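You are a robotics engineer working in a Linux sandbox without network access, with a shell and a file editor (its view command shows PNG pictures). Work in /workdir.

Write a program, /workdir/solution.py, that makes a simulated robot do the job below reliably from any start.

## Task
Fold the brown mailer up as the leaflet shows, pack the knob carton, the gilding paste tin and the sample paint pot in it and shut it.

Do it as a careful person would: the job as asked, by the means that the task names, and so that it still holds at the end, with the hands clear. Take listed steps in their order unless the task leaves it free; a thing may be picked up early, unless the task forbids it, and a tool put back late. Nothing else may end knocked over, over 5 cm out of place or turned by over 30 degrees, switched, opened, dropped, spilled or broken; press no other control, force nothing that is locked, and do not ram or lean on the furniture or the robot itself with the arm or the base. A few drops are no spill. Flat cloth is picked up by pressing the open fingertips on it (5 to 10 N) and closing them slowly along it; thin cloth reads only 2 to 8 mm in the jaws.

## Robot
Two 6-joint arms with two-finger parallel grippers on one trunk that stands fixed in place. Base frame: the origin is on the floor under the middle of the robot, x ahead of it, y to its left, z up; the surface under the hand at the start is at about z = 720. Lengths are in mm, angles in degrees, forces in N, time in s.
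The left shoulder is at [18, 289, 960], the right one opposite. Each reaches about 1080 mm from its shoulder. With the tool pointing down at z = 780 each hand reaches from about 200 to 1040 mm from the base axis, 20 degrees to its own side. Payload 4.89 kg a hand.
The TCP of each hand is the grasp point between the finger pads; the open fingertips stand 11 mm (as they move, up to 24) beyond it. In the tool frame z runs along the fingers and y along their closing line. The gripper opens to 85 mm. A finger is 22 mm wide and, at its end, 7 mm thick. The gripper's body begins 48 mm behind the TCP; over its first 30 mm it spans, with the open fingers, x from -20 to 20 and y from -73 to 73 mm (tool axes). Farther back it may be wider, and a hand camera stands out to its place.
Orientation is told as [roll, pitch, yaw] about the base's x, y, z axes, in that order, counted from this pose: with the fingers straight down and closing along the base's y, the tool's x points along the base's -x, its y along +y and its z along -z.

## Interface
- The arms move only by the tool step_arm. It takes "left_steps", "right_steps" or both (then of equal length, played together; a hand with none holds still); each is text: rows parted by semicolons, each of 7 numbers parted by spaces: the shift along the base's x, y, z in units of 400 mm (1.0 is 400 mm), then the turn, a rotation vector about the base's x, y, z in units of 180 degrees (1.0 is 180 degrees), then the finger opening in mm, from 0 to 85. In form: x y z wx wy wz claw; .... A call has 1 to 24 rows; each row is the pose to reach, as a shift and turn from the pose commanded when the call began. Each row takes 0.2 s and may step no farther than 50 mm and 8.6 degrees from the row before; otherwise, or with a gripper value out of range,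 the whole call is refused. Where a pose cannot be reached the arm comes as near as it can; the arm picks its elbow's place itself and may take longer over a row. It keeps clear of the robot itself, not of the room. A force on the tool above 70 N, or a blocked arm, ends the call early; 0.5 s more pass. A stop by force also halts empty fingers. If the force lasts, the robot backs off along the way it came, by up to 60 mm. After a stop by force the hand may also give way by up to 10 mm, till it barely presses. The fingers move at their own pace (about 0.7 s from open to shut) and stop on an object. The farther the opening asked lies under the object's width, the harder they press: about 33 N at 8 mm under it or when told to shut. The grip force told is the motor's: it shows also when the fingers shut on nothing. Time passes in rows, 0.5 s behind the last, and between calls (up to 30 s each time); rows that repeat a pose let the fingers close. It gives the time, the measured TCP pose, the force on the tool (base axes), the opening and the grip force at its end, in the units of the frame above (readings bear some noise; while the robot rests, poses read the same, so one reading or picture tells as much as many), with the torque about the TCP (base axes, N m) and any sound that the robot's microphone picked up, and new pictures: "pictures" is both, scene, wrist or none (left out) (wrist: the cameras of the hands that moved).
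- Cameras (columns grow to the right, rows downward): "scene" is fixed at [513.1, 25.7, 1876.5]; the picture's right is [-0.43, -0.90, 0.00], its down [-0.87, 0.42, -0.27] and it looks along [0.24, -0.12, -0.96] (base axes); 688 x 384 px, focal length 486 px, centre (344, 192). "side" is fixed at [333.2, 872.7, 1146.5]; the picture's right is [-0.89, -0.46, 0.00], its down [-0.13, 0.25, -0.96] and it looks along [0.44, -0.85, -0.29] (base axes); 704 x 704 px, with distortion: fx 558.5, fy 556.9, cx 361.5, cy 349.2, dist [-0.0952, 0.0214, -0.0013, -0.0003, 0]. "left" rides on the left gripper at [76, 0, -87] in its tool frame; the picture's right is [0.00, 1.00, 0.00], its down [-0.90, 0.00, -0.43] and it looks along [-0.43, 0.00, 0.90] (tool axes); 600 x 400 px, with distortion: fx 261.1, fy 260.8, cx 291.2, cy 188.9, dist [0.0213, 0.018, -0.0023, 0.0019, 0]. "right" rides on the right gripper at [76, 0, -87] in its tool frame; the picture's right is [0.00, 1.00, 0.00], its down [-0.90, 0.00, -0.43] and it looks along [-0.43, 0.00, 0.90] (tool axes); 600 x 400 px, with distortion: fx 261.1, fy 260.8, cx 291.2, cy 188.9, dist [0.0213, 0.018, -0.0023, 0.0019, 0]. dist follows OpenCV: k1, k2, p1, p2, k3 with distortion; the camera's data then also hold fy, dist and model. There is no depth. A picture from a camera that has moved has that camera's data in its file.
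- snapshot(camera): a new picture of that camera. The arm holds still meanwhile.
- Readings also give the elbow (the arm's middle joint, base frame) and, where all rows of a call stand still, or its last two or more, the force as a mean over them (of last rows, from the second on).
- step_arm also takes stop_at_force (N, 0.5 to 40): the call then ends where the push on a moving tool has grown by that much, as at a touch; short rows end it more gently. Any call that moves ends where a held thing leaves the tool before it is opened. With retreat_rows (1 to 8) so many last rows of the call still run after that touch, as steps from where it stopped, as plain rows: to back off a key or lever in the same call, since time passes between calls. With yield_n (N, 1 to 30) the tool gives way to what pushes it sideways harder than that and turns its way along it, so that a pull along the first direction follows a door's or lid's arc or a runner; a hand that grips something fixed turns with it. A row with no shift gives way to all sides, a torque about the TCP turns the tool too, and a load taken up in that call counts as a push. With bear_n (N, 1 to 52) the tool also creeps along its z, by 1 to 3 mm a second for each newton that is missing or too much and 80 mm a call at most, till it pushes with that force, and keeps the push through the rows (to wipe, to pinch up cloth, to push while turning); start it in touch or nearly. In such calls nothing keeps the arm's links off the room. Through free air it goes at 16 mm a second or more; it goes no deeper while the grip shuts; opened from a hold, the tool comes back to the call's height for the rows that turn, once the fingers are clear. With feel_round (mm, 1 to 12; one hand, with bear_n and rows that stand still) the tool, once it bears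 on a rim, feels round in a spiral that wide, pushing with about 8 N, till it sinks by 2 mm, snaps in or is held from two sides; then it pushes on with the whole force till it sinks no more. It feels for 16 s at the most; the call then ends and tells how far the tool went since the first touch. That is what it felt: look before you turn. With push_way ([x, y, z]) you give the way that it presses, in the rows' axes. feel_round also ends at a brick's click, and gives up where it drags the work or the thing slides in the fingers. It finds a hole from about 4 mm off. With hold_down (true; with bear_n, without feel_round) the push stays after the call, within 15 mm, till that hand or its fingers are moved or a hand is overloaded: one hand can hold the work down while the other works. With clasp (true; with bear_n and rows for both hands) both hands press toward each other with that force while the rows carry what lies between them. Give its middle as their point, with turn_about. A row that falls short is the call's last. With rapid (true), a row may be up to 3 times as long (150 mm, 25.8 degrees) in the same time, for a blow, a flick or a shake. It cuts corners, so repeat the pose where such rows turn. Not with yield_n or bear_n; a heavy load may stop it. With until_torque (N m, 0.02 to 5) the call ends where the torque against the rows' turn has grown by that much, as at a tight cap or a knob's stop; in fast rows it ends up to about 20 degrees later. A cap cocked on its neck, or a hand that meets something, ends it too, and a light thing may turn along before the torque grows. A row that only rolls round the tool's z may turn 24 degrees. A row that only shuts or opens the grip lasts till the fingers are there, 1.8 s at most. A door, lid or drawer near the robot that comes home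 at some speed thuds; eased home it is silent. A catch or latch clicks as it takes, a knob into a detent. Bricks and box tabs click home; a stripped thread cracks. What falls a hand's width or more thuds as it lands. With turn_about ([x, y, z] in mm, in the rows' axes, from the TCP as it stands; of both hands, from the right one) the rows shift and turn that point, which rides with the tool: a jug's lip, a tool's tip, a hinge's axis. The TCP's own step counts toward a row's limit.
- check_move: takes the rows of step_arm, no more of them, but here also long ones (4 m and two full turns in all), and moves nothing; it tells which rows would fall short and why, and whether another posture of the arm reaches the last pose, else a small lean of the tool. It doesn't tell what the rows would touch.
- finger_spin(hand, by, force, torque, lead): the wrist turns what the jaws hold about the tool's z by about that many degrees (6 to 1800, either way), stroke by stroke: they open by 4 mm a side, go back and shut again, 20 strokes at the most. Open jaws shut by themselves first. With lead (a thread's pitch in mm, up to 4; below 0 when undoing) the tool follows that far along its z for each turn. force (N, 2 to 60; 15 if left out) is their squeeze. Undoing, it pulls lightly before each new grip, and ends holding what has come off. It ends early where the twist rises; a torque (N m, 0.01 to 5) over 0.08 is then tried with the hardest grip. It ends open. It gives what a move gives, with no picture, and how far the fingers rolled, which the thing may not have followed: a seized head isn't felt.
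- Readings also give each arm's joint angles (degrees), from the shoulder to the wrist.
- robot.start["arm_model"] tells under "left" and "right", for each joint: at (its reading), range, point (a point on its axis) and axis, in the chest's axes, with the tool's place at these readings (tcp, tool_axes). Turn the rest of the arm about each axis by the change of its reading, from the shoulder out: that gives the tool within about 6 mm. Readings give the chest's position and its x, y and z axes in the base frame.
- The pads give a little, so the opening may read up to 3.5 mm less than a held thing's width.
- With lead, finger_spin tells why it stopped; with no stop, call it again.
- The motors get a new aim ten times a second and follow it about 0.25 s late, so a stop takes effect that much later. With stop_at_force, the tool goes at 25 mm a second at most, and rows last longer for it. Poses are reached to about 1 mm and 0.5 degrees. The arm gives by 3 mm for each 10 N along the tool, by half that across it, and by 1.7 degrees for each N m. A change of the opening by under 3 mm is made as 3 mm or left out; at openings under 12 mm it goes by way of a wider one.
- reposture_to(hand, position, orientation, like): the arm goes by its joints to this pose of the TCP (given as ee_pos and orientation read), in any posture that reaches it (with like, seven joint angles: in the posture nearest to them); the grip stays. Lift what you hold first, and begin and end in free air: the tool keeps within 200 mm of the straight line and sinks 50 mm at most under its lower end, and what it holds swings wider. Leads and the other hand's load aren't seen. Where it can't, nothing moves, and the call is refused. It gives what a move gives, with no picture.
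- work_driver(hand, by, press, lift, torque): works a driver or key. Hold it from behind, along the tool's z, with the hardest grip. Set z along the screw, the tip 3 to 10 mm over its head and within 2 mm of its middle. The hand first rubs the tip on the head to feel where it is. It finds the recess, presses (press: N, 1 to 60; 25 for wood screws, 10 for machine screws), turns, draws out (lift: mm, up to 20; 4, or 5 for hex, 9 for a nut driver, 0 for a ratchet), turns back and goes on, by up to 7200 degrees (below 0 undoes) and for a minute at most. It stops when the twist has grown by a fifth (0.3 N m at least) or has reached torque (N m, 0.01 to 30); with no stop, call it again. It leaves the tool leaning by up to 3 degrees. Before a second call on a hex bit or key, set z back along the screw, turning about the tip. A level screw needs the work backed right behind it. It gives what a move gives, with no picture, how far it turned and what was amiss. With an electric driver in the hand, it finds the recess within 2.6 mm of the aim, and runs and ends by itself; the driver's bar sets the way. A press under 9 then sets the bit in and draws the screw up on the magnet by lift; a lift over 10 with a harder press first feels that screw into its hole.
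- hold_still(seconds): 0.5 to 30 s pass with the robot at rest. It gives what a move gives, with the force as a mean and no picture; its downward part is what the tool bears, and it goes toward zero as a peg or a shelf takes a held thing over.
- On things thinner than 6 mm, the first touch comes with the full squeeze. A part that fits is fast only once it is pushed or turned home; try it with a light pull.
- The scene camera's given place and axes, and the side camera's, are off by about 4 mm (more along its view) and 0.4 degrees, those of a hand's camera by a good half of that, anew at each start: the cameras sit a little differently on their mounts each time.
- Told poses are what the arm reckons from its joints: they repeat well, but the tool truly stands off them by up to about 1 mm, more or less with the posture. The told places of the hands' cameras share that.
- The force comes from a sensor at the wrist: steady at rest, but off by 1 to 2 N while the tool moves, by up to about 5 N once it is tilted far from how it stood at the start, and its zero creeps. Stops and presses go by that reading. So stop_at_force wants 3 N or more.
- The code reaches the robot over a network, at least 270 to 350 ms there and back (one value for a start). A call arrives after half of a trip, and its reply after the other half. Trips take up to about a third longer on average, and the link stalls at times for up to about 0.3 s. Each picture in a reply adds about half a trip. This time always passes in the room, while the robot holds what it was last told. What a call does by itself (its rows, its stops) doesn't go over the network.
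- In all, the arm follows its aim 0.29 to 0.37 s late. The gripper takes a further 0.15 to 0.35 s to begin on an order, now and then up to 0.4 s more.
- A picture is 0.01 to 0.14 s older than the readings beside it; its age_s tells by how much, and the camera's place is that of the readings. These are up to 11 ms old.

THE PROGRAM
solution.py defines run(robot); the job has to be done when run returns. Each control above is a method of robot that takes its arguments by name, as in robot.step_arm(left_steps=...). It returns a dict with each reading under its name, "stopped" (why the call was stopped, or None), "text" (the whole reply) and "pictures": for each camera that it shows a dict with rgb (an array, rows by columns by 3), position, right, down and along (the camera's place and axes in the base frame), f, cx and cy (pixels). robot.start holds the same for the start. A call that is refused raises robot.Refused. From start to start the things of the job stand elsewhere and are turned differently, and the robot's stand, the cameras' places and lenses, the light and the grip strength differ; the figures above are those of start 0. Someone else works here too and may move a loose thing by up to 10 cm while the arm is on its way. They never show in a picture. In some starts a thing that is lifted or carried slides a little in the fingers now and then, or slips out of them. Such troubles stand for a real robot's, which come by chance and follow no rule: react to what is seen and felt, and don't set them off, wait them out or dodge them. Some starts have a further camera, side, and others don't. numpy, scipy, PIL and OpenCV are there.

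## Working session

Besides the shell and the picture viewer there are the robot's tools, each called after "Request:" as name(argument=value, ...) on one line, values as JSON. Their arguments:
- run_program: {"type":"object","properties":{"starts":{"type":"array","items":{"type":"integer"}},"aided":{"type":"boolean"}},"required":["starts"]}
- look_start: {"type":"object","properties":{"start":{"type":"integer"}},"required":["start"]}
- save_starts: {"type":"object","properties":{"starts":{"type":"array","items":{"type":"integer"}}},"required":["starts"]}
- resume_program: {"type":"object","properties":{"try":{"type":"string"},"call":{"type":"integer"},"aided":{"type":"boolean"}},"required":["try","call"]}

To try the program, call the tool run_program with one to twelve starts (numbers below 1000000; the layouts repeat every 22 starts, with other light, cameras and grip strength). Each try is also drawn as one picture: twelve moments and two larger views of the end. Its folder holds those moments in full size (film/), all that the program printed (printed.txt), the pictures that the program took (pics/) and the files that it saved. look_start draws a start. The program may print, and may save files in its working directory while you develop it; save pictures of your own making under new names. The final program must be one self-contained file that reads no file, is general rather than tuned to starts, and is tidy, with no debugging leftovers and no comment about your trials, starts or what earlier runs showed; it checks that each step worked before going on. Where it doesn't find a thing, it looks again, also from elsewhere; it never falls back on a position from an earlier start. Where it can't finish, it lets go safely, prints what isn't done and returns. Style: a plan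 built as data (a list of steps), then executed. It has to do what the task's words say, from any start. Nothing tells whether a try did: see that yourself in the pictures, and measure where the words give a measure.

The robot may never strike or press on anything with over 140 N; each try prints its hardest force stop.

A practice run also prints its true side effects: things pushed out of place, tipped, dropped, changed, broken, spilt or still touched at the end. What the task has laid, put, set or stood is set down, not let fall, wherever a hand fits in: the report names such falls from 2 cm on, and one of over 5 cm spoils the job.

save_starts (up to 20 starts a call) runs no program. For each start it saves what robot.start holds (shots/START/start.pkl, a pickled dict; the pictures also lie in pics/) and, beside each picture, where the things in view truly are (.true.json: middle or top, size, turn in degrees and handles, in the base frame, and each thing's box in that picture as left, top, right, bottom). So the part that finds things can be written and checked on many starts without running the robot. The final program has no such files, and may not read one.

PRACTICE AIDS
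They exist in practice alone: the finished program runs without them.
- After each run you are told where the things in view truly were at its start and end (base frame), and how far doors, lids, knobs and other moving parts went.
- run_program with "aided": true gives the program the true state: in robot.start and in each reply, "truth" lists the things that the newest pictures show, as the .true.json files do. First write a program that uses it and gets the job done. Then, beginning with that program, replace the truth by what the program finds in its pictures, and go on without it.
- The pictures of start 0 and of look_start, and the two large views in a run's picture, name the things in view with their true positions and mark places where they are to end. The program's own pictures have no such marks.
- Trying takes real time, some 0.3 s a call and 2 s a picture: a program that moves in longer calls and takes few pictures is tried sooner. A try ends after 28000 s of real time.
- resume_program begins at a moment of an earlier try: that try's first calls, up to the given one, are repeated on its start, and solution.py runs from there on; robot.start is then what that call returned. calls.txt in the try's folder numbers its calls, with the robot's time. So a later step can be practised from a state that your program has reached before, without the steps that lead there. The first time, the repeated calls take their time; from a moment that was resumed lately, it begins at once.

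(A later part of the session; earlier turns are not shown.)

```bash
cd /workdir && cat src/f_fold.py src/p_plan.py tmp/dev.py tmp/build.sh
```

```text
# ---------------------------------------------------------------- folding the tray

def at_edge(hinge, azimuth, radius, angle, lean, above=0):
    """The fingertips' leading edge at a panel that points to azimuth and is raised by angle."""
    raised = turn(heading(azimuth - 90), angle)
    point = np.array([*hinge, CARD / 2]) + raised @ (radius * heading(azimuth) + above * UP)
    return aim(point, tilted(azimuth, lean, azimuth), 0, (-11, 0, REACH))


def pry(arms, side, hinge, azimuth, length, angle, force):
    """Lift a flat panel by its cut edge: the fingertips press on that, and friction takes it up."""
    def edge(angle, beyond, above):
        return at_edge(hinge, azimuth, length + beyond, angle, 2, above)

    outward = heading(azimuth)
    arms.travel({side: [edge(0, 8, 70), edge(0, 8, 6)]})
    zero = arms.force(side)
    require(arms.touch(side, edge(0, 8, -5)), "no table under the hand")
    level = (arms.pose(side).position - edge(0, 8, -1.1).position) * UP
    bite = force / 3.5
    for _ in range(4):
        arms.move({side: [shifted(edge(0, -bite, -1), level), STAY, STAY]}, 4)
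        lack = force - (arms.force(side) - zero) @ outward
        if abs(lack) < 3.5:
            break
        bite += np.clip(lack / 3, -3, 4)
    offset = level - outward * (bite - force / 3)
    arms.move({side: [shifted(edge(a, -force / 3, -1), offset) for a in range(5, angle + 1, 5)]}, 4)
    borne = (arms.force(side) - zero) @ (outward * cosd(angle) + UP * sind(angle))
    arms.travel({side: [shifted(edge(angle, 15, 0), offset)]}, 10)
    require(borne > 4, "the edge slipped off the fingers")


def swing(hinge, azimuth, length, angles, leans, overlap):
    """Poses in which the fingertips, a little way under a panel, push it up through the angles."""
    poses = []
    for angle in angles:
        lean = np.interp(angle, *leans)
        slant = min(angle + lean, 90)
        pose = at_edge(hinge, azimuth, length - overlap * sind(slant), angle, lean,
                       -CARD / 2 - overlap * cosd(slant))
        lowest = min((pose.position + pose.axes @ (x, 0, REACH))[2] for x in (-11, 11))
        poses.append(shifted(pose, max(0, 3 - lowest) * UP))
    return poses


def fold_front_wall(job):
    arms, wall, leans = job.arms, ((25, -56.5), -90), ((30, 70), (0, 45))
    arms.hold_down(LEFT, 0, 30, tilted(160, 30, -90), 45, brace=(0, -0.2))
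    if job.mailer.folds["front wall"] < 12:
        pry(arms, RIGHT, *wall, 57.5, 45, 18)
    else:
        arms.travel({RIGHT: [at_edge(*wall, 75, 0, 0, 90)]})
    push = swing(*wall, 57.5, [15, 25, 40, 55, 70, 85, 100, 115, 133, 133], leans, 10)
    arms.move({RIGHT: [at_edge(*wall, 69.5, 0, 0, 4), *push]}, 12)
    arms.travel({RIGHT: [*swing(*wall, 57.5, [110, 90, 70, 60], leans, 10),
                         aim((40, -110, 110), upright())]}, 25)
    job.park(RIGHT)
    arms.back_off(LEFT)


def start_back_crease(job):
    """The back wall has no free edge: pin it, and tip the base up by the front wall instead."""
    def tipped(angle, opening=None):
        axes = tilted(90, 0.6 * angle, 0)
        return aim((40, 56.5 - 113 * cosd(angle), CARD / 2 + 113 * sind(angle)), axes, opening,
                   (0, 0, 38))

    arms = job.arms
    arms.hold_down(LEFT, -55, 90, tilted(140, 30, 180), 25)
    arms.travel({RIGHT: [shifted(tipped(0, 85), 70 * UP), tipped(0)]})
    require(arms.grip(RIGHT, 0) > 1, "the front wall is not between the fingers")
    arms.move({RIGHT: [tipped(angle) for angle in (10, 20, 30, 40, 50, 60, 70, 70, 55, 40)]}, 15)
    arms.back_off(LEFT, 150)
    arms.move({RIGHT: [tipped(angle) for angle in (30, 20, 10, 0)],
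               LEFT: [aim((-220, 0, 150), tilted(180, 40, -90))]}, 15)
    arms.grip(RIGHT, 60)
    arms.back_off(RIGHT)


def hold_flap(arms, side):
    arms.hold_down(side, side * 132, 0, tilted(90 - 90 * side, 38, -90), 25)


def fold_back_wall(job):
    """Push the lid over from behind, which folds the crease below it."""
    def behind(angle):
        gap = CARD / 2 + 11 * sind(angle) + max(37 * cosd(angle), -5 * cosd(angle))
        return aim((108, 56.5 + 128 * cosd(angle) + gap * sind(angle),
                    max(12, CARD / 2 + 128 * sind(angle) - gap * cosd(angle))), axes)

    arms, axes = job.arms, tilted(0, 45, -90)
    hold_flap(arms, LEFT)
    arms.travel({RIGHT: [aim((200, 130, 130), axes, 0), aim((155, 180, 14), axes)]}, 25)
    arms.move({RIGHT: [behind(a) for a in (15, 25, 35, 45, 60, 75, 90, 105, 120, 130, 139, 139)]}, 25)
    arms.travel({RIGHT: [*map(behind, (120, 100, 80, 60)), aim((200, 130, 110), axes)]}, 30)
    arms.back_off(LEFT)


# Fingertip paths round the ears of one side: u, v, z, and the wrist's lean along u and v.
BACK_EAR = [(185, 100, 80, 45, 0), (128, 95, 16, 45, 0), (130, 60, 16, 42, -8),
            (122, 35, 16, 35, -15), (100, 20, 14, 15, -22), (75, 22, 14, 5, -22),
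            (60, 32, 14, 0, -20), (56, 39, 14, 0, -15), (72, 20, 14, 0, -15),
            (65, -5, 90, 0, -12), (128, -60, 100, 0, 0)]
FRONT_EAR = [(140, -110, 90, 15, -10), (128, -95, 14, 15, -10), (130, -60, 14, 25, -10),
             (122, -35, 16, 32, 0), (100, -20, 15, 25, 8), (75, -22, 14, 12, 10),
             (60, -32, 14, 0, 10), (56, -39, 14, 0, 8), (72, -20, 14, 0, 0), (65, -5, 90, 0, 0)]


def fold_ears(job, side):
    arms = job.arms
    hold_flap(arms, -side)
    for name, path in (("back ear", BACK_EAR), ("front ear", FRONT_EAR)):
        if job.mailer.folds[f"{HAND[side]} {name}"] < 65:
            poses = [aim((side * u, v, z),
                         tilted(np.degrees(np.arctan2(lv, side * lu)), np.hypot(lu, lv), -90), 0)
                     for u, v, z, lu, lv in path]
            arms.travel({side: poses[:2]})
            arms.move({side: poses[2:8]}, 14)
            arms.travel({side: poses[8:]}, 25)
    arms.back_off(-side)


def raise_flap(job, side):
    """Lift the long side flap off the table and crease it at the base."""
    arms, azimuth = job.arms, 90 - 90 * side
    flap, leans = ((side * 93.3, 0), azimuth), ((0, 50), (18, 40))
    arms.hold_down(-side, -side * 20, 0, tilted(azimuth + 180, 5, -90), 40,
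                   brace=(side * 0.15, 0), height=100)
    if job.mailer.folds[f"{HAND[side]} outer wall"] < 20:
        pry(arms, side, (side * 154.6, 0), azimuth, 58.9, 55, 14)
    arms.travel({side: [at_edge(*flap, 134, 0, 18, 60), at_edge(*flap, 134, 0, 18, 8)]})
    arms.move({side: swing(*flap, 120, [3, 12, 18, 25], leans, 20)
               + swing(*flap, 112, [40, 55, 70, 85, 98, 98], leans, 20)}, 14)
    arms.travel({side: [*swing(*flap, 112, [80, 65, 50], leans, 20),
                        aim((side * 230, 0, 130), tilted(azimuth, 20, azimuth))]}, 25)
    arms.back_off(-side, 100)


def hold_ears(arms, side):
    """Stand front and back wall upright by pressing down on the tops of their ears."""
    def on_ears(wall, lean):
        slant = wall - 50
        opening = min(85, 2 * (49.5 - 61.5 * sind(slant)))
        v = (56.5 - 54.5 * sind(slant)) * sind(lean) / max(np.tan(np.radians(slant)), 0.3)
        return aim((side * 95, v, CARD / 2 + 54.5 * cosd(slant)),
                   tilted(-90, lean, 90 - 90 * side), opening, (0, 0, reach(opening)))

    start = on_ears(55, 0)
    arms.travel({side: [shifted(start, 90 * UP)._replace(opening=85), Pose(start.position + 14 * UP)]})
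    zero = arms.force(side)
    arms.move({side: [on_ears(wall, np.interp(wall, [72, 88], [0, 10]))
                      for wall in (55, 55, 58, 62, 66, 70, 74, 78, 82, 86, 90, 92, 92)
                      for _ in range(2)]}, 4)
    arms.bear(side, 20)
    require((arms.force(side) - zero)[2] > 10, "the fingers slipped off the ears")


def over_wall(u, z, opening, pitch=15):
    return aim((u, 0, z), pitched(pitch) @ upright(), opening)


def hold_wall(arms, side):
    """Hold the tray down by its finished side wall."""
    arms.travel({side: [over_wall(side * 90, 100, 36), over_wall(side * 90, 24, 36)]})
    require(5 < arms.grip(side, 0) < 16, "the side wall is not between the fingers")
    arms.bear(side, 25)


# The inner fingertip's u and z, the opening, and the wrist's lean outwards.
CREASE = [(200, 130, 0, 25), (190, 78, 0, 25), (150, 77, 0, 25), (120, 76, 0, 20),
          (100, 75, 0, 10), (89, 73, 0, 3), (86, 68, 0, 0), (83, 62, 0, 0), (82, 58, 0, 0),
          (78, 62, 0, 0), (68, 69, 0, 0), (58, 70, 50, 0)]
ROLL = [(50, 60, 52, 0), (50, 50, 52, 0), (54, 40, 48, 0), (62, 30, 38, 0), (70, 24, 28, 0),
        (78, 22, 20, 0), (90, 22, 0, 0)]


def roll_wall(job, side):
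    """Roll the flap over the ears and pinch it down inside, until its tabs click into the base."""
    def astride(u, z, opening, lean):
        axes = pitched(15) @ tilted(0, side * lean, -90)
        return aim((side * u, 0, z), axes, opening, (0, side * opening / 2, reach(opening)))

    def twisted(angle):
        return aim((side * 94.8, -36 * sind(15), 22 + 36 * cosd(15) - angle / 8),
                   pitched(15) @ tilted(0, -side * angle, -90), 0,
                   (0, -side * (4.5 + 18 * sind(angle)), REACH - 36))

    arms, by_ears = job.arms, side == LEFT
    (hold_ears if by_ears else hold_wall)(arms, -side)
    arms.travel({side: [astride(*row) for row in CREASE[:2]]})
    arms.move({side: [astride(*row) for row in CREASE[2:]] + [STAY] * 3}, 8)
    if by_ears:
        arms.pushes.pop(-side)
        arms.move({-side: [Pose(arms.pose(-side).position + 8 * UP, None, 24), STAY]}, 4)
    arms.move({side: [pose for row in ROLL for pose in (astride(*row), STAY, STAY)]}, 8)
    arms.move({side: [pose for angle in (4, 8, 12) for pose in (twisted(angle), STAY, STAY)]}, 8)
    arms.grip(side, 40)
    arms.travel({side: [over_wall(side * 90, 85, 40, 12), over_wall(side * 90, 75, 0, 12),
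                        STAY, STAY, over_wall(side * 90, 70, 0, 12)]})
    arms.move({side: [over_wall(side * 90, 50, 0, 12), STAY]}, 4)
    arms.back_off(side, 50)
    arms.pushes.pop(-side, None)
    arms.grip(-side, 36)
    arms.back_off(-side)


# ---------------------------------------------------------------- the plan

Step = namedtuple("Step", "title action folds")
TRIES = 4


def both(side, angle, *names):
    return {f"{HAND[side]} {name}": angle for name in names}


# Each step names the creases that it has to leave folded, and about how far.
PLAN = [
    Step("lay the blank square", lay_square, None),
    Step("measure the blank", calibrate, None),
    Step("fold the front wall up", fold_front_wall, {"front wall": 72}),
    Step("start the back wall's crease", start_back_crease, {"back wall": 30}),
    Step("fold the back wall up", fold_back_wall, {"back wall": 75}),
    *(Step(f"fold the {HAND[side]} ears in", partial(fold_ears, side=side),
           both(side, 80, "front ear", "back ear")) for side in (RIGHT, LEFT)),
    *(Step(f"raise the {HAND[side]} flap", partial(raise_flap, side=side),
           both(side, 50, "outer wall") | both(side, 10, "wall top", "inner wall"))
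      for side in (RIGHT, LEFT)),
    *(Step(f"roll the {HAND[side]} wall in", partial(roll_wall, side=side),
           both(side, 90, "outer wall", "wall top", "inner wall") | {"front wall": 88, "back wall": 88})
      for side in (LEFT, RIGHT)),
]


def let_go(job):
    """Open what is shut on something and draw both hands back, gently."""
    for side in HAND:
        job.arms.take_stock(side)
        if job.arms.aims[side].opening < job.arms.width(side) - 1:
            job.arms.grip(side, min(job.arms.width(side) + 25, 85))
    for side in HAND:
        job.arms.back_off(side)


def carry_out(job, step):
    for _ in range(TRIES):
        print(step.title)
        try:
            step.action(job)
            if step.folds is None:
                return
        except Setback as setback:
            print(f"  setback: {setback}")
            let_go(job)
        if step.folds is not None:
            job.look(step.folds)
            short = [name for name, angle in step.folds.items() if job.mailer.folds[name] < angle - 15]
            if not short:
                return
            print(f"  not folded far enough: {', '.join(short)}")
    raise Setback(f"{TRIES} tries did not do it")


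def run(robot):
    job = Job(robot)
    for index, step in enumerate(PLAN):
        try:
            carry_out(job, step)
        except (Setback, robot.Refused) as trouble:
            print(f"Giving up ({trouble}). Not done: {'; '.join(s.title for s in PLAN[index:])}.")
            let_go(job)
            return
    print("The mailer is folded, packed and shut.")


# ======== development hooks ========
import time as _time, pickle as _pickle
_T0 = _time.time()
def _log(*a):
    with open('log.txt', 'a') as f: _print(*a, file=f)
_print = print
def print(*a, **k):
    _print(*a, **k); _log('##', *a)
def _abbr(n): return ''.join(w[0] for w in n.split())
_PIV={'back wall':(0,56.5),'front wall':(0,-56.5),'left outer wall':(-93.3,0),'right outer wall':(93.3,0),'brown mailer':(0,0)}
def _truth(reply): return {t['name'].replace('brown mailer ', ''): t for t in reply.get('truth') or []}
def _true_frame(T):
    A=np.array([_PIV[n] for n in _PIV if n in T]); B=np.array([T[n].get('pivot',T[n]['centre'])[:2] for n in _PIV if n in T])
    if len(A)==0: return None
    a=A-A.mean(0); q=B-B.mean(0)
    yaw=np.degrees(np.arctan2((a[:,0]*q[:,1]-a[:,1]*q[:,0]).sum(),(a*q).sum()))
    if len(A)<3:
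        if 'brown mailer' not in T: return None
        yaw=T['brown mailer']['yaw']
    c=B.mean(0)-turn(UP,yaw)[:2,:2]@A.mean(0)
    return Mailer(*c,yaw,{('tuck' if n=='tuck flap' else n.replace('lid wing','wing')):t['now'] for n,t in T.items() if 'now' in t})
def _folds(m): return ' '.join('%s=%.0f'%(_abbr(n),a) for n,a in m.folds.items() if abs(a)>1.5)
class _Spy:
    def __init__(s, robot): s.r=robot; s.start=robot.start; s.Refused=robot.Refused; s.n=0; s.shot=robot.start; s.time=0
    def snapshot(s, camera):
        s.n+=1; r=s.r.snapshot(camera=camera); _log(s.n,'snapshot',camera)
        if camera=='right': s.shot=r
        return r
    def hold_still(s, **k): s.n+=1; return s.r.hold_still(**k)
    def step_arm(s, **k):
        s.n+=1; L=s.r.step_arm(**k); F=_JOB.arms.frame; s.time=L['time']; o=[]
        for h in ('left','right'):
            if h+'_steps' in k: o.append('%s %s F%s w%.1f/%.0f'%(h[0],np.round(F.local(np.array(L[h+'_ee_pos'])),1),np.round(np.array(L[h+'_contact_force'])@F.axes),L[h+'_gripper_width'],L[h+'_grasp_force']))
        m=_true_frame(_truth(L))
        extra=[l[:130] for l in L['text'].split('\n') if l and not any(l.startswith(x) for x in('time','left_','right_','chest','left j','right j','stops so','stopped in'))]
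        _log(s.n,'t%.0f/%.0f'%(L['time'],_time.time()-_T0),*o,(L['stopped'] or '')[14:90],*extra,'' if m is None else '| %s %.1f %s'%(np.round(F.local(m.origin)[:2],1),wrap(m.yaw-F.yaw),_folds(m)))
        return L
def _compare(tag, job):
    e=job.mailer; m=_true_frame(_truth(job.arms.robot.shot))
    _log('   LOOK',tag,'c%d'%job.arms.robot.n,np.round(e.origin[:2],1),round(e.yaw,1),'share %.2f'%_SHARE[0],_folds(e))
    if m is not None: _log('   TRUE err',np.round(m.local(e.origin)[:2],1),round(wrap(e.yaw-m.yaw),2),_folds(m))
    _pickle.dump((e.origin,e.yaw,e.folds,job.mount),open('state_%03d.pkl'%job.arms.robot.n,'wb'))
_SHARE=[0]
_fit=fit_mailer
def fit_mailer(*a,**k):
    r=_fit(*a,**k); _SHARE[0]=r[2]; return r
_look=Job.look
def _look2(job,*a,**k):
    try: return _look(job,*a,**k)
    finally: _compare('look',job)
Job.look=_look2
_find=find_blank
def find_blank(job):
    _find(job); _compare('find',job)
_init=Job.__init__
def _init2(job,robot):
    global _JOB; _JOB=job; _init(job,robot)
    if RESUME:
        o,yaw,folds,mount=RESUME; job.mailer=job.arms.frame=Mailer(o[0],o[1],yaw,folds); job.mount=np.array(mount)
        for side in HAND: job.arms.aims[side]=job.arms.aims[side]._replace(opening=0)
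Job.__init__=_init2
_carry=carry_out
def carry_out(job,step):
    _log('STEP',step.title,'after call',job.arms.robot.n)
    _carry(job,step)
    if step.action is calibrate: _compare('calib',job); _log('   mount',np.round(job.mount,2))
_run=run
def run(robot):
    PLAN[:]=PLAN[FIRST:LAST]
    spy=_Spy(robot); _run(spy); AFTER(_JOB); _print('sim %.0f real %.0f calls %d'%(spy.time,_time.time()-_T0,spy.n))
RESUME=None; FIRST=0; LAST=None
def AFTER(job): pass
#!/bin/bash
# build.sh            -> clean program;  build.sh dev "extra python" -> with hooks
cd /workdir; cat src/[a-p]_*.py > solution.py
if [ "$1" = dev ]; then cat tmp/dev.py >> solution.py; echo "$2" >> solution.py; fi
python3 -m pyflakes solution.py 2>/dev/null; python3 -c "import ast;ast.parse(open('solution.py').read())"; wc -l solution.py
```

```bash
cd /workdir && grep -n "^def \|^WING\|^[A-Z_]* *=" tmp/prim.py | head -100 && sed -n '/^def grip_pose/,$p' tmp/prim.py
```

```text
1:UP=np.array([0,0,1.])
2:def lean(du,dv):
5:def tilted(az,t,xaz):
8:def at(B,p,R,off=(0,0,23.5),g=None):
10:def get(b,cams=('scene',)):
12:def tf(b):
14:def hold(b,B,h,u,v,R,n=30,z=3,other=None,high=70,bias=(0,0)):
22:def lift_path(B,p0,e0,L,az,xaz,angs,pre=((0,85,110),(5,5,10)),tilt=((25,50),(0,45)),k0=1.3):
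31:def wrap(a,period=360): return (a+period/2)%period-period/2
32:COUPLES=[(((185,-52.5),90),((-185,52.5),-90)),(((76.5,243),180),((-141,-80),0)),(((70,-114),90),((-109,206.5),-70))]
33:MID=np.array([0,45.])
34:def turn_blank(b,B,gyaw=-90):
57:def drag(b,B,goal):
65:def let_go(b,h,R,d=40):
67:def lift(b,B,h,p0,e0,L,az,xaz,angs,name,k0=1.3,**k):
81:def angs_(b,lim=0.6):
84:def edge_pose(B,p0,az,L,a,t,xaz,dr=0,dn=0):
88:def pry(b,B,h,p0,az,L,xaz,angs,P=10):
112:def swing(B,p0,az,L,xaz,angs,lean=((30,70),(0,45)),d=10):
121:def tilt_pose(B,a,dz=0,g=None):
124:def back_path(B,s,angs,u=108,r=128):
131:def ear_path(B,s,f,pts):
134:FRONT_EAR=[(140,110,90,15,-10),(128,95,14,15,-10),(130,60,14,25,-10),(122,35,16,32,0),(100,20,15,25,8),(75,22,14,12,10),(60,32,14,0,10),(56,39,14,0,8),(72,20,14,0,0),(65,5,90,0,0)]
135:BACK_EAR=[(185,100,80,45,0),(128,95,16,45,0),(130,60,16,42,-8),(122,35,16,35,-15),(100,20,14,15,-22),(75,22,14,5,-22),(60,32,14,0,-20),(56,39,14,0,-15),(72,20,14,0,-15),(65,-5,90,0,-12)]
137:def reach(g): return np.interp(g,[0,15,30,45,60,70,85],[23.5,23.8,23.1,21.4,18.6,16.1,11])
138:def straddle(B,s,rows,lv=15):
145:def ear_hold_pose(B,s,w,pre,lean,up=0):
150:HAND={1:'right',-1:'left'}
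151:def sweep_ears(b,B,s):
158:def raise_flap(b,B,s):
165:def ear_hold(b,B,s,n=20,pre=7):
171:NAME={1:'right',-1:'left'}
172:def trace(b,B,s,rows,F0,lv=15):
176:def swing_flap(b,B,s):
182:def tipp(B,u,v,z,t,lv,g=0): return at(B,(u,v,z),rot((1,0,0),lv)@tilted(0,t,-90),g=g)
183:def shear(B,s,t,lv=15):
186:def pinch_hold(b,B,s,n=25):
191:GOODS={'gilding paste tin':(43,21,12,24,22),'knob carton':(34,28,-34,-4,14),'sample paint pot':(40,33,42,-15,10)}
192:def grip_pose(p,xaz,lv,g):
194:def pack(b,B,name,c,yaw=None):
207:def lidp(u,r,d,phi=0): return np.array([u,57.5-r*sind(phi)-d*cosd(phi),59.7+r*cosd(phi)-d*sind(phi)])
208:def wing_pose(B,s,uo,d,g,phi=0,r=56,t=55,ask=None):
211:WING=[(36,-30,45),(34,-5,45),(29,10,45),(19,21,45),(8,27,45),(-2,29,45),(-14,28,45),(-24,21,40),(-31,12,30),(-33,8,14)]
212:def top_pose(B,s,up,g,u=-25,t=15):
215:def corner(B,phi,a,d,g,rho=0,u=-5):
217:def on_lid(B,phi,r,g,lam,u=-5):
219:TUCK=[(36,-28,40),(34,-5,40),(29,10,40),(19,21,40),(8,27,40),(-2,29,40),(-11,28,40)]
220:def tuck_tip(B,a,d,u=-5,lam=0): return at(B,lidp(u,109.7+a,d),rot((1,0,0),lam)@tilted(0,0,0),g=0)
221:def backstop(B,gap,z=25,u=-5):
def grip_pose(p,xaz,lv,g):
    R=tilted(xaz,lv,xaz); return (np.array(p)-R[:,2]*reach(g),R,g)
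def pack(b,B,name,c,yaw=None):
    w,H,u,v,lv=GOODS[name]; home=B.yaw-90
    xaz=home if yaw is None else home+wrap(yaw+90-home,180)
    top=np.array([c[0],c[1],729+H-12.]); g=w+20
    b.go(right=[grip_pose(top+110*UP,xaz,lv,g)],free=True); b.snap('right')
    b.go(right=[grip_pose(top+25*UP,xaz,lv,g),(grip_pose(top,xaz,lv,w)[0],None,g)],v=20)
    b.go(right=[(None,None,w-5)]); print(name,b.last['right_gripper_width'],b.last['right_grasp_force'],b.F('right'))
    P=lambda z:grip_pose(B.p(u,v,3+H-12+z),home,lv,w)[:2]
    gate=grip_pose(B.p(210,-25,3+H-12+80),home,lv,w)[:2]
    b.go(right=[grip_pose(top+70*UP,xaz,lv,w)[:2],gate,P(76),P(76),P(8)],v=30); print(b.last['right_gripper_width'],b.F('right'),b.last['stopped'])
    if b.last['stopped']: raise RuntimeError('slip')
    b.go(right=[P(-4)],v=3,stop_at_force=3); print(b.cmd['right'][0]-P(0)[0])
    b.go(right=[(None,None,w+7)]); b.go(right=[(b.cmd['right'][0]+80*UP,),gate],free=True)
def lidp(u,r,d,phi=0): return np.array([u,57.5-r*sind(phi)-d*cosd(phi),59.7+r*cosd(phi)-d*sind(phi)])
def wing_pose(B,s,uo,d,g,phi=0,r=56,t=55,ask=None):
    az=0 if s>0 else 180; R=rot((1,0,0),phi)@tilted(az,t,az)
    return at(B,lidp(s*(81.7+uo),r,d-g/2,phi),R,(0,0,reach(g)),g if ask is None else ask)
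WING=[(36,-30,45),(34,-5,45),(29,10,45),(19,21,45),(8,27,45),(-2,29,45),(-14,28,45),(-24,21,40),(-31,12,30),(-33,8,14)]
def top_pose(B,s,up,g,u=-25,t=15):
    az=0 if s>0 else 180; R=tilted(az,t,az)
    return at(B,lidp(s*u,112+up,-2),R,(0,0,23.5),g)
def corner(B,phi,a,d,g,rho=0,u=-5):
    return at(B,lidp(u,109.7+a,d,phi),rot((1,0,0),phi-rho)@tilted(0,0,0),(0,g/2,reach(g)),g)
def on_lid(B,phi,r,g,lam,u=-5):
    return at(B,lidp(u,r,-1.5,phi),rot((1,0,0),lam)@tilted(0,0,0),(0,-g/2,reach(g)),g)
TUCK=[(36,-28,40),(34,-5,40),(29,10,40),(19,21,40),(8,27,40),(-2,29,40),(-11,28,40)]
def tuck_tip(B,a,d,u=-5,lam=0): return at(B,lidp(u,109.7+a,d),rot((1,0,0),lam)@tilted(0,0,0),g=0)
def backstop(B,gap,z=25,u=-5):
    R=tilted(125,45,125+0); low=R@np.array([[x,y,0] for x in(-11,11) for y in(-7,7)]).T
    return at(B,(u,58+gap-low[1].min(),z),R,g=0)
```

```bash
cd /workdir && cat tmp/p8.py; echo -----; cat tmp/p9.py; echo ----; cat tmp/v2.py; echo ---; cat tmp/smoke.py; ls tmp | head -100; ls
```

```text
def show(b,B,h,F0,tag):
    m=tf(b).get('brown mailer',{})
    print(tag,np.round((b.F(h)-F0)@B.R),b.last[h+'_gripper_width'],*[now(b,n) for n in('left lid wing','right lid wing','lid','tuck flap')],m.get('centre',[0,0])[:2],m.get('yaw'),b.last.get('heard') or '')
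def run(robot):
    b=Bot(robot); b.grip={'left':50,'right':0}
    B=Frame((543,2.5),-90.2)
    b.go(left=[wing_pose(B,-1,*w) for w in WING[5:]]+[wing_pose(B,-1,-33,4.5,6,ask=0)]*4,v=12)
    b.go(right=[(None,None,45)]); b.go(right=[top_pose(B,1,75,45),wing_pose(B,1,60,-30,45,r=170),wing_pose(B,1,*WING[0])],free=True)
    F0=b.F('right')
    for W in (WING[1:3],WING[3:6],WING[6:]):
        b.go(right=[wing_pose(B,1,*w) for w in W]+[(None,)],v=10); show(b,B,'right',F0,W[-1])
    b.go(right=[wing_pose(B,1,-20,28,50),wing_pose(B,1,40,28,50)],v=15); show(b,B,'right',F0,'off')
    b.go(right=[wing_pose(B,1,60,-10,40,r=190),corner(B,0,75,-28,40,u=20),corner(B,0,*TUCK[0])],free=True); F0=b.F('right')
    for W in (TUCK[1:3],TUCK[3:5],TUCK[5:]):
        b.go(right=[corner(B,0,*w) for w in W]+[(None,)],v=10); show(b,B,'right',F0,W[-1])
    b.go(right=[corner(B,0,-11,28,31)]*3); show(b,B,'right',F0,'grip')
    b.go(left=[wing_pose(B,-1,-33,15,30)]*4); b.go(left=[wing_pose(B,-1,-20,28,50),wing_pose(B,-1,40,28,50)],v=15); show(b,B,'right',F0,'left off')
    b.snap('scene')
    hold(b,B,'left',-99.5,0,tilted(180,30,180),n=28,z=58,high=60); show(b,B,'right',F0,'held'); print(b.F('left'),b.last['left_ee_pos'])
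    C=lambda phi:corner(B,phi,-11,28,29.5/cosd(phi/2)+1,phi/2)
    for P in ((10,20,30),(40,50,58),(62,65),(67,69)):
        b.go(right=[C(p) for p in P]+[(None,)],v=10); show(b,B,'right',F0,P[-1])
    for w in ((72,82,44,20),(80,85,44,0),(86,85,44,-8),(89,92,20,-8),(90,100,0,0)):
        b.go(right=[on_lid(B,*w),(None,)],v=10); show(b,B,'right',F0,w)
    b.go(right=[(b.cmd['right'][0]-[0,0,12],)],v=3,stop_at_force=20); show(b,B,'right',F0,'press'); print(B.inv(b.meas('right')[0]))
    b.go(right=[(b.cmd['right'][0]+[0,0,25],),(b.cmd['right'][0]+[0,-60,120],)],v=15); show(b,B,'right',F0,'up')
    let_go(b,'left',None,80); b.hold(5); b.snap('right','scene'); show(b,B,'right',F0,'end')
-----
def show(b,B,h,F0,tag):
    m=tf(b).get('brown mailer',{})
    print(tag,np.round((b.F(h)-F0)@B.R),b.last[h+'_gripper_width'],*[now(b,n) for n in('left lid wing','right lid wing','lid','tuck flap')],m.get('centre',[0,0])[:2],m.get('yaw'),b.last.get('heard') or '')
def run(robot):
    b=Bot(robot); b.grip={'left':0,'right':40}
    B=Frame((546,1),-89); F0=b.F('right')
    b.go(right=[(None,None,0)])
    b.go(right=[tuck_tip(B,*w) for w in((36,-20),(36,-5),(31,10),(21,22),(10,29),(0,33),(-9,35),(-9,35))],v=10); show(b,B,'right',F0,'tuck')
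    b.go(right=[tuck_tip(B,15,35),tuck_tip(B,50,25)],left=[wing_pose(B,-1,-33,15,30)]*4,v=15)
    b.go(left=[wing_pose(B,-1,-20,28,50),wing_pose(B,-1,40,28,50)],right=[(None,None,45)],v=15); show(b,B,'right',F0,'left off')
    b.go(left=[wing_pose(B,-1,60,-60,0),backstop(B,40,60),backstop(B,8)],free=True)
    B=frame_of(b.truth(('scene','right'),show=False))
    b.go(left=[backstop(B,0.5)],right=[corner(B,0,30,30,45),corner(B,0,10,30,42),corner(B,0,-3,30,36),(None,)],v=10); show(b,B,'right',F0,'on')
    C=lambda phi,a=-11,d=28:corner(B,phi,a,d,(d+1.5)/cosd(phi/2)+1,phi/2)
    for P in (((10,-4,29),(20,-5,29),(30,-6,29)),((40,-8),(50,-10),(58,)),((62,),(65,)),((67,),(69,))):
        b.go(right=[C(*p) for p in P]+[(None,)],v=10); show(b,B,'right',F0,P[-1])
    b.snap('right')
    for w in ((72,82,44,20),(80,85,44,0),(86,85,44,-8),(89,92,20,-8),(90,100,0,0)):
        b.go(right=[on_lid(B,*w),(None,)],v=10); show(b,B,'right',F0,w)
    b.go(right=[(b.cmd['right'][0]-[0,0,12],)],v=3,stop_at_force=20); show(b,B,'right',F0,'press'); print(B.inv(b.meas('right')[0]))
    b.go(right=[(b.cmd['right'][0]+[0,0,25],),(b.cmd['right'][0]+[0,-60,120],)],v=15); show(b,B,'right',F0,'up')
    b.go(left=[backstop(B,40,80)]); b.hold(5); b.snap('right','scene'); show(b,B,'right',F0,'end')
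----
import sys,pickle,time,glob; sys.path.insert(0,'tmp')
from geo import load
from c1 import truth
exec(open('src/a_model.py').read()+open('src/b_vision.py').read())
S={'gilding paste tin':(Shape(43,None,21),True),'knob carton':(Shape(34,60,28),False),'sample paint pot':(Shape(40,None,33),False)}
def rep(v,n,t,mid,r,p,floor=9):
    t0=time.time(); s=find_top(v,*S[n],floor,mid,r,p)
    return '%s %.2f %s%s'%(n.split()[-1],s.score,np.round(s.place[:2]-t['centre'][:2],1),' %.0f'%wrap(s.azimuth-t['yaw']-90,180) if s.shape.length else '')
for d in sorted(glob.glob('runs/051_*')):
    g=pickle.load(open(d+'/goods.pkl','rb')); F=sorted(glob.glob(d+'/pics/*right.png'))[-4:]; T=g['vantage'][1]
    v=View(load(F[0]),0); v.remount(g['mount']); print(d[-7:],[rep(v,n,T[n],(740,-470),260,2) for n in S])
    o=[]
    for n,f in zip(S,F[1:]):
        v=View(load(f),70); v.remount(g['mount']); o.append(rep(v,n,T[n],T[n]['centre'],50,1))
    print('   close',o)
    v=View(load(sorted(glob.glob(d+'/pics/*right.png'))[-5]),0); print('   absent',['%.2f'%find_top(v,*S[n],9,(600,0),260,2).score for n in S])
    v=View(load(F[0]),0); print('   other shapes',['%.2f'%find_top(v,s,False,0,(740,-470),260,2).score for s in(Shape(33,40,25),Shape(28,60,34))])
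v=View(load('runs/045_start0/pics/247_right.png'),40); print([(n,'%.2f'%s.score,s.place.round()) for n in S for s in[find_top(v,*S[n],3,(541,3),70,1)]])
im=v.rgb.astype(np.uint8)[:,:,::-1].copy(); cv2.polylines(im,[finger_mask(40)],True,(0,255,0)); ims=[im]
for f,o in((F[0],0),(F[1],70),('shots/3/pics/'+[x for x in sorted(__import__('os').listdir('shots/3/pics')) if x.endswith('right.png')][0],85)):
    im=View(load(f),o).rgb.astype(np.uint8)[:,:,::-1].copy(); cv2.polylines(im,[finger_mask(o)],True,(0,255,0)); ims.append(im)
cv2.imwrite('tmp/m.png',cv2.resize(np.hstack(ims),None,fx=.6,fy=.6,interpolation=cv2.INTER_AREA))
---
import sys,os; sys.path.insert(0,'/workdir/tmp')
from kin import *
import tempfile; src=open('/workdir/solution.py').read(); os.chdir(tempfile.mkdtemp())
class M(Mock):
    def step_arm(s,**k):
        r=Mock.step_arm(s,**k)
        if 'stop_at_force' in k and k['stop_at_force']!=5: r['stopped']='stopped in row 1 (x): the force on the tool changed'
        return r
G={}; exec(src,G); m=M(0); G['run'](m); print('smoke ok',m.n)
after_goods.py
base.py
build.sh
c1.py
dev.py
dry.py
dry2.py
dry3.py
g1.py
g2.py
g3.py
g4.py
geo.py
kin.py
m.png
mont.py
o.png
opt.py
ov.py
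ov0.png
ov1.png
ov2.png
ov2.py
ov3.png
ov3.py
p1.py
p2.py
p3.py
p4.py
p5.py
p6.py
p7.py
p8.py
p8a.py
p9.py
panel.py
prim.py
smoke.py
t1.py
v1.py
v2.py
log.txt
pics
runs
shots
solution.py
src
start0
tmp
```

```bash
cd /workdir && ls runs | tail -8; d=$(ls -d runs/051_*11*); ls $d; cut -c1-190 $d/log.txt | sed -n 1,45p
```

```text
050_start17
050_start20
050_start4
050_start9
051_start1
051_start11
051_start17
051_start20
calls.txt
film
film.png
goods.pkl
log.txt
pics
printed.txt
solution.py
state_003.pkl
state_011.pkl
state_018.pkl
state_026.pkl
state_035.pkl
state_043.pkl
state_050.pkl
state_057.pkl
state_063.pkl
STEP lay the blank square after call 0
## lay the blank square
1 t3/4 l [-300.5  -40.6  229.7] F[ 0. -0. -0.] w0.0/32  | [100. 251.] 127.0 
2 t6/8 r [ 59.9 184.2 330.4] F[-0.  0.  0.] w0.0/33  | [ 99.6 250.8] 126.5 
3 snapshot right
   LOOK find c3 [ 787.9 -102.6] 36.5 share 0.95 
   TRUE err [-4.1 -0.7] 0.0 
4 t9/14 r [ 73.9 219.3  34.4] F[ 0.  1. -1.] w0.0/33  | [ 99.6 250.8] 126.5 
5 t11/18 r [ 74.3 219.   27. ] F[-1.  0. -0.] w0.0/30  5 (right hand): the force on the tool changed by as much as was asked; the  | [ 99.6 250.8] 126.5 
6 t15/34 r [-8.6  1.7 27. ] F[ 2.  6. 10.] w0.0/31  | [ 49.8 113.7] 122.6 
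7 t17/38 r [-8.4 -1.5 91.1] F[-1. -0. -0.] w0.0/32  | [ 49.9 113. ] 121.9 
8 t19/41 l [-299.8  -40.2  229.8] F[ 0. -0. -0.] w0.0/32  | [ 49.9 113. ] 121.9 
9 t21/45 r [ 66.1 191.1 330.1] F[-0.  0. -0.] w0.0/33  | [ 49.7 113. ] 122.2 
10 snapshot right
11 snapshot scene
   LOOK find c11 [651.1 -52.1] 392.3 share 0.97 
   TRUE err [-2.9 -1. ] 0.04 
12 t26/54 r [22.  83.8 34.6] F[ 0.  0. -0.] w0.0/32  | [ 49.6 113. ] 122.1 
13 t28/58 r [23.1 83.9 26.9] F[0. 1. 1.] w0.0/31  5 (right hand): the force on the tool changed by as much as was asked; the  | [ 49.6 113. ] 122.1 
14 t30/65 r [ 5.6 33.2 26.9] F[ 2.  5. 12.] w0.0/31  | [37. 77.] 121.0 
15 t32/69 r [ 5.5 30.9 91.2] F[-1.  1. -1.] w0.0/33  | [37. 77.] 121.0 
16 t33/71 l [-299.8  -40.2  229.8] F[ 0. -0. -0.] w0.0/31  | [37. 77.] 121.0 
17 t35/75 r [ 14.6  57.4 329.9] F[-1.  1.  1.] w0.0/33  | [37. 77.] 121.0 
18 snapshot right
   LOOK find c18 [614.4 -39.7] 391.0 share 0.97 
   TRUE err [-3.6 -1. ] 0.04 
19 t40/84 l [117.1 230.   34.8] F[-0. -0.  0.] w0.0/31 r [ -70.5 -139.4   35. ] F[ 0.  0. -1.] w0.0/33  | [3.6 1. ] 0.0 
20 t42/87 l [117.5 230.   25.5] F[-0. -0.  0.] w0.0/31 r [ -70.5 -139.3   25.6] F[-0.  1.  0.] w0.0/32  | [3.6 1. ] 0.0 
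21 t47/103 l [206.3  44.7  24.1] F[0. 3. 4.] w0.0/31 r [-181.5    9.9   24.1] F[ 0. -1. -0.] w0.0/33  | [-44.5  35.8] -53.7 
22 t49/107 l [215.   46.8 153. ] F[-0.  0. -1.] w0.0/31 r [-189.1    5.   153.1] F[-0.  1. -0.] w0.0/33  | [-44.5  35.8] -53.7 
23 t52/112 l [-299.5  -40.1  229.4] F[ 0. -0.  0.] w0.0/31  | [31.8 17.8] 67.6 
24 t56/119 r [  1.3  20.9 329.3] F[-1.  0. -1.] w0.0/34  | [31.8 17.8] 67.6 
25 snapshot right
26 snapshot scene
   LOOK find c26 [555.4 -34.2] 697.7 share 0.97 
   TRUE err [-1.3 -3.1] 0.13 
27 t60/128 l [-101.9  243.    35.2] F[-0. -0. -0.] w0.0/31 r [166.2 -80.   34.8] F[ 0. -0. -1.] w0.0/33  | [1.2 2.9] 0.0 
28 t62/130 l [-101.5  243.    25.2] F[-0. -0.  0.] w0.0/32 r [165.8 -80.   25.6] F[-0.  1. -0.] w0.0/32  | [1.2 2.9] 0.0 
29 t68/151 l [ 70.  250.1  24.2] F[-2.  0.  3.] w0.0/31 r [ -53.9 -145.4   24. ] F[1. 1. 2.] w0.0/33  | [-38.5  12.9] -44.1 
30 t72/165 l [146.3 205.   24.2] F[-2.  2.  3.] w0.0/31 r [ -54.1 -145.3   24. ] F[1. 1. 2.] w0.0/33  | [-6.3  3.8] -57.9 
31 t74/169 l [143.1 212.9 153. ] F[-0.  0. -1.] w0.0/31 r [ -50.6 -153.1  153. ] F[-0.  0. -1.] w0.0/33  | [-6.3  3.8] -57.9 
32 t77/175 l [-300.   -40.2  229.3] F[ 0. -0.  0.] w0.0/31  | [28.2 11. ] 9.8 
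33 t80/181 r [ -7.5   1.8 329.2] F[-0. -0.  0.] w0.0/33  | [28.2 11. ] 9.8 
34 snapshot right
35 snapshot scene
```

```bash
cd /workdir && cat tmp/kin.py | head -90; cat tmp/dry3.py; cat tmp/geo.py | head -30; cat tmp/mont.py
```

```text
import numpy as np, pickle
from scipy.spatial.transform import Rotation as Rot
R0=np.diag([-1.,1,-1])
def rv2m(v):
    t=np.linalg.norm(v)
    if t<1e-12: return np.eye(3)
    k=v/t; K=np.array([[0,-k[2],k[1]],[k[2],0,-k[0]],[-k[1],k[0],0]])
    return np.eye(3)+np.sin(t)*K+(1-np.cos(t))*K@K
J=[0,1,3,4,5,6]
class Kin:
    def __init__(s,m,chest=(0,0,960)):
        s.at=np.array(m['at'])[J]; s.rng=np.array(m['range'])[J]; s.pt=np.array(m['point'])[J]+chest
        s.ax=np.array(m['axis'])[J]; s.ax/=np.linalg.norm(s.ax,axis=1)[:,None]
        s.tcp=np.array(m['tcp'])+chest; s.Rt=Rot.from_matrix(np.array(m['tool_axes']).T).as_matrix(); s.q=s.at.copy()
    def fk(s,q):
        R=np.eye(3); t=np.zeros(3); P=[]; A=[]
        for i in range(6):
            p=R@s.pt[i]+t; a=R@s.ax[i]; P.append(p); A.append(a)
            Q=rv2m(a*np.radians(q[i]-s.at[i])); R=Q@R; t=Q@(t-p)+p
        return R@s.tcp+t,R@s.Rt,np.array(P),np.array(A)
    def ik(s,p,R,q=None):
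        q=(s.q if q is None else q).copy()
        for it in range(40):
            p0,Q,P,A=s.fk(q)
            e=np.r_[p-p0,200*Rot.from_matrix(R@Q.T).as_rotvec()]
            if np.linalg.norm(e)<0.05: break
            Jm=np.vstack([np.cross(A,p0-P).T,200*A.T])
            d=np.degrees(np.linalg.solve(Jm.T@Jm+25*np.eye(6),Jm.T@e))
            d*=min(1,15/np.abs(d).max())
            q=np.clip(q+d,s.rng[:,0]+3,s.rng[:,1]-3)
        return q,np.linalg.norm(e)
def hand_pts(g):
    """sample spheres (x,y,z,r) of the gripper in the tool frame"""
    h=g/2; ly=h-5.5; lz=np.sqrt(57.5**2-ly**2); zj=60.9+lz-138.4; tip=zj+45
    S=[]
    for sg in(-1,1):
        for z in np.linspace(tip-3.5,tip-34,7):
            for x in(-7.5,0,7.5): S.append((x,sg*(h+3.5),z,3.5))
        for z in np.linspace(tip-11,tip-34,5):
            for x in(-5,5): S.append((x,sg*(h+8.5),z,4.5))
        a=np.array([h+7.6,zj]); b=np.array([h+25.6,zj-6.5]); c=np.array([55.5+(62-55.5)*min(1,g/45),-64-24*g/85]); d=np.array([13.2,-77.5])
        for t in np.linspace(0,1,4):
            for x in(-8,8): S.append((x,sg*(a+(b-a)*t)[0],(a+(b-a)*t)[1],6.5))
        for t in np.linspace(0,1,7):
            for x in(-8,8): S.append((x,sg*(b+(c-b)*t)[0],(b+(c-b)*t)[1],7))
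            for x in(-13,13): S.append((x,sg*(a+(d-a)*t)[0],(a+(d-a)*t)[1],6.5))
        for z in(-78,-95,-112):
            for x in(-18,18): S.append((x,sg*24,z,18))
    S+=[(0,0,-135,40),(0,0,-160,40),(0,0,-190,40),(84,0,-104,22),(55,0,-120,12),(-55,0,-110,20)]
    return np.array(S)
def body(k,q,g):
    p,R,P,A=k.fk(q); H=hand_pts(g)
    S=[np.c_[p+H[:,:3]@R.T,H[:,3]]]
    z=R[:,2]; w3=P[5]-z*100; w2=P[4]; w1=P[3]
    n2=(w3-w2)/np.linalg.norm(w3-w2); n1=(w2-w1)/np.linalg.norm(w2-w1)
    for a,b,r in((w3+z*50,w3-z*25,42),(w3,w2-n2*25,42),(w2,w1-n1*25,42),(w1,P[2],42),(P[2],P[1],58)):
        n=int(np.linalg.norm(b-a)/25)+2
        S.append(np.c_[a+(b-a)*np.linspace(0,1,n)[:,None],np.full(n,r)])
    return np.vstack(S)
class Mock:
    class Refused(Exception): pass
    def __init__(s,start=0,truth=None):
        s.start=pickle.load(open(f'/workdir/shots/{start}/start.pkl','rb'))
        s.k={h:Kin(s.start['arm_model'][h]) for h in('left','right')}
        s.cmd={h:s.k[h].fk(s.k[h].q)[:2] for h in s.k}; s.g={h:85. for h in s.k}; s.t=0; s.n=0; s.truth=truth; s.log=[]
        s.start['truth']=truth
    def reply(s):
        r={'time':s.t,'stopped':None,'text':'','pictures':s.start['pictures'],'truth':s.truth}
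        for h,k in s.k.items():
            p,R=k.fk(k.q)[:2]
            r[h+'_ee_pos']=[round(float(x),1) for x in p]; r[h+'_orientation']=[round(float(x),1) for x in Rot.from_matrix(R@R0).as_euler('xyz',degrees=True)]
            r[h+'_contact_force']=[0,0,0]; r[h+'_ft_torque']=[0,0,0]; r[h+'_gripper_width']=s.g[h]; r[h+'_grasp_force']=0
        return r
    def snapshot(s,camera): return s.reply()
    def hold_still(s,seconds): s.t+=seconds+.4; s.n+=1; return s.reply()
    def step_arm(s,left_steps=None,right_steps=None,**kw):
        rows={h:np.array([r.split() for r in t.split(';')],float) for h,t in(('left',left_steps),('right',right_steps)) if t}
        n=len(next(iter(rows.values()))); s.n+=1; base=dict(s.cmd); w={}
        for i in range(n):
            for h,r in rows.items():
                p=base[h][0]+400*r[i,:3]; R=rv2m(r[i,3:6]*np.pi)@base[h][1]
                assert np.linalg.norm(p-s.cmd[h][0])<=50 and np.degrees(Rot.from_matrix(R@s.cmd[h][1].T).magnitude())<=8.6,'step'
                q,e=s.k[h].ik(p,R); s.k[h].q=q; s.cmd[h]=(p,R); s.g[h]=r[i,6]
                if e>1: w[h+' short']=(round(e),q.round())
                if abs(q[4]-90)>72: w[h+' near singular']=q.round()
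            S={h:body(s.k[h],s.k[h].q,s.g[h]) for h in s.k}
            a,b=S['left'],S['right']
            d=(np.linalg.norm(a[:,None,:3]-b[None,:,:3],axis=2)-a[:,None,3]-b[None,:,3]).min()
            if d<20: w['gap']=min(w.get('gap',99),round(d))
            for h in rows:
import sys; sys.path.insert(0,'tmp')
from dry2 import *
ab=lambda n:{'tuck':'tf'}.get(n,''.join(w[0] for w in n.replace('wing','lid wing').split()))
m=M2(0); job=Job(m); S=G['STATION']; job.arms.travel({-1:[G['parked'](-1)]}); job.arms.travel({1:[Pose((0,0,300),G['upright'](),0)]})
def look(job,expected=None):
    job.mailer=job.mailer.changed(folds=expected or {}); job.park(); job.arms.travel({1:[Pose(G['LOOKOUTS'][0],G['upright'](),0)]}); job.arms.travel({1:[G['parked'](1)]})
Job.look=look
class B: inv=staticmethod(lambda p:S.local(p))
tr=G['Arms'].travel; ph=['']
def travel(arms,paths,*a,**k):
    n0=len(m.log); tr(arms,paths,*a,**k); worst={}
    A={ab(n):v for n,v in job.mailer.folds.items()}
    for n,l in m.log[n0:]:
        for side in paths:
            (p,R),g,q=l[G['HAND'][side]]; Sp,H=panel.spheres(B,p,R,g)
            for k_,(d,i) in panel.dist(Sp,A).items():
                if d<4 and d<worst.get((side,k_),(99,))[0]: worst[side,k_]=(round(d),tuple(S.local(p).round()),tuple(H[i,:3].round()))
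    if worst: print('   travel',m.n,{k:(v[0],[int(x) for x in v[1]],[int(x) for x in v[2]]) for k,v in worst.items()})
G['Arms'].travel=travel
for step in G['PLAN'][int(sys.argv[1]):]:
    print(step.title,'t=%.0f n=%d'%(m.t,m.n))
    if step.action is G['calibrate']:
        Job.view_from=lambda job,pose:job.arms.travel({1:[pose]}); G['fit_mailer']=lambda v,mm,mount:(mm,mount,1)
    step.action(job)
    if step.folds: job.look(step.folds)
print(m.t,m.n)
import pickle, json, numpy as np, cv2, glob
def ray(p,uv):
    K=np.array([[p['f'],0,p['cx']],[0,p.get('fy',p['f']),p['cy']],[0,0,1]])
    n=cv2.undistortPoints(np.array(uv,float).reshape(-1,1,2),K,np.array(p.get('dist',np.zeros(5)),float)).reshape(-1,2)
    return n[:,:1]*np.array(p['right'])+n[:,1:]*np.array(p['down'])+np.array(p['along'])
def onz(p,uv,z=720):
    d=ray(p,uv); o=np.array(p['position'])
    return o+d*((z-o[2])/d[:,2:])
def proj(p,P):
    P=np.array(P,float); sh=P.shape[:-1]
    d=P.reshape(-1,3)-np.array(p['position'])
    z=d@np.array(p['along']); x=d@np.array(p['right'])/z; y=d@np.array(p['down'])/z
    k=p.get('dist',np.zeros(5)); r2=x*x+y*y
    g=1+k[0]*r2+k[1]*r2*r2+k[4]*r2**3
    xd=x*g+2*k[2]*x*y+k[3]*(r2+2*x*x); yd=y*g+k[2]*(r2+2*y*y)+2*k[3]*x*y
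    uv=np.stack([xd*p['f']+p['cx'],yd*p.get('fy',p['f'])+p['cy']],-1)
    uv[z<=1]=-1e4
    return uv.reshape(sh+(2,))
def ortho(p,x0,x1,y0,y1,z=720,s=1.0):
    xs=np.arange(x1,x0,-s); ys=np.arange(y1,y0,-s)
    X,Y=np.meshgrid(xs,ys,indexing='ij')
    uv=proj(p,np.stack([X,Y,X*0+z],-1)).astype(np.float32)
    return cv2.remap(p['rgb'],uv[...,0],uv[...,1],cv2.INTER_CUBIC)
def load(f):
    p=json.load(open(f.replace('.png','.json'))); p['rgb']=cv2.imread(f)[:,:,::-1].copy(); return p
import sys,cv2,numpy as np
out=sys.argv[1]; cols=int(sys.argv[2]); sc=float(sys.argv[3]); flip=int(sys.argv[4]); fs=sys.argv[5:]
ims=[]
for f in fs:
    im=cv2.imread(f)
    if flip: im=im[::-1,::-1].copy()
    im=cv2.resize(im,None,fx=sc,fy=sc,interpolation=cv2.INTER_CUBIC if sc>1 else cv2.INTER_AREA)
    cv2.putText(im,f.split('/')[-1][:-4],(5,16),0,0.55,(0,255,255),1); ims.append(im)
H=max(i.shape[0] for i in ims); W=max(i.shape[1] for i in ims)
ims=[np.pad(i,((0,H-i.shape[0]),(0,W-i.shape[1]),(0,0))) for i in ims]
while len(ims)%cols: ims.append(ims[0]*0)
cv2.imwrite(out,np.vstack([np.hstack(ims[j:j+cols]) for j in range(0,len(ims),cols)]))
```

```bash
cd /workdir && cut -c1-230 runs/051_start11/log.txt | sed -n 45,70p
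```

```text
35 snapshot scene
   LOOK find c35 [548.5 -30.7] 1000.1 share 0.94 
   TRUE err [ 2.  -2.9] 0.29 
36 t85/189 l [-184.8  -78.2   35.5] F[ 0.  0. -0.] w0.0/31 r [185.5  78.2  36.4] F[-0.  0. -0.] w0.0/33  | [-2.2  2.9] -0.2 
37 t87/192 l [-184.7  -77.7   25.3] F[-0. -0.  0.] w0.0/31 r [185.3  77.5  24.7] F[-0.  1.  0.] w0.0/33  | [-2.2  2.9] -0.2 
38 t89/196 l [-186.9  -64.    24.2] F[ 0. -0.  0.] w0.0/31 r [185.1  62.   24.3] F[-0.  0.  0.] w0.0/33  4 (left hand): the force on the tool passed its limit at 70 N (the readings | [-4.6 -2.8] -2.7 
##   setback: a hand was stopped: stopped in row 4 (left hand): the force on the tool passed its limit at 70 N (the readings are from after the stop); the commanded pose is now the measured one
39 t91/200 l [-186.8  -63.2   94.3] F[-0.  0. -0.] w0.0/32  | [-4.7 -2.8] -2.7 
40 t93/203 r [184.8  62.5  94.1] F[-1.  0. -1.] w0.0/33  | [-4.6 -2.8] -2.7 
## lay the blank square
41 t95/206 l [-300.3  -40.   230. ] F[-0. -0. -0.] w0.0/31  | [26.6  4.9] 7.5 
42 t98/210 r [ 23.1  22.4 329.8] F[ 0. -0.  0.] w0.0/33  | [26.6  5. ] 7.5 
43 snapshot right
   LOOK find c43 [542.6 -29.2] 997.5 share 0.94 
   TRUE err [ 2.3 -2.8] -0.0 
44 t102/217 l [-184.9  -77.6   35.2] F[-0. -0.  0.] w0.0/31 r [185.3  77.   35.7] F[-1.  0. -1.] w0.0/34  | [-2.2  2.7] -0.1 
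45 t103/219 l [-184.9  -77.4   25.5] F[ 0. -1.  0.] w0.0/31 r [185.7  76.6  25.3] F[-1.  1.  0.] w0.0/33  | [-2.2  2.7] -0.1 
46 t105/225 l [-196.9  -39.6   24. ] F[-0. -2.  4.] w0.0/31 r [186.   40.4  23.9] F[-0.  1.  2.] w0.0/33  | [-7.9  0.8] -7.1 
47 t108/229 l [-198.6  -48.6  153.1] F[-0. -0. -1.] w0.0/31 r [187.2  48.6 153.6] F[-0. -1. -1.] w0.0/33  | [-7.9  0.8] -7.1 
48 t110/232 l [-299.9  -40.4  229.9] F[ 0. -0.  0.] w0.0/31  | [21.4  2.3] 0.5 
49 t112/236 r [ 23.6  16.4 329.8] F[-0.  0. -1.] w0.0/33  | [21.4  2.4] 0.4 
50 snapshot right
   LOOK find c50 [540.1 -23.9] 990.2 share 0.94 
   TRUE err [ 2.5 -2.3] -0.11 
51 t116/241 r [11.9 29.8 34.8] F[ 0.  0. -0.] w0.0/33  | [21.4  2.4] 0.4 
52 t118/245 r [12.2 29.7 27.1] F[ 0. -0. -0.] w0.0/31  5 (right hand): the force on the tool changed by as much as was asked; the  | [21.4  2.4] 0.4 
```

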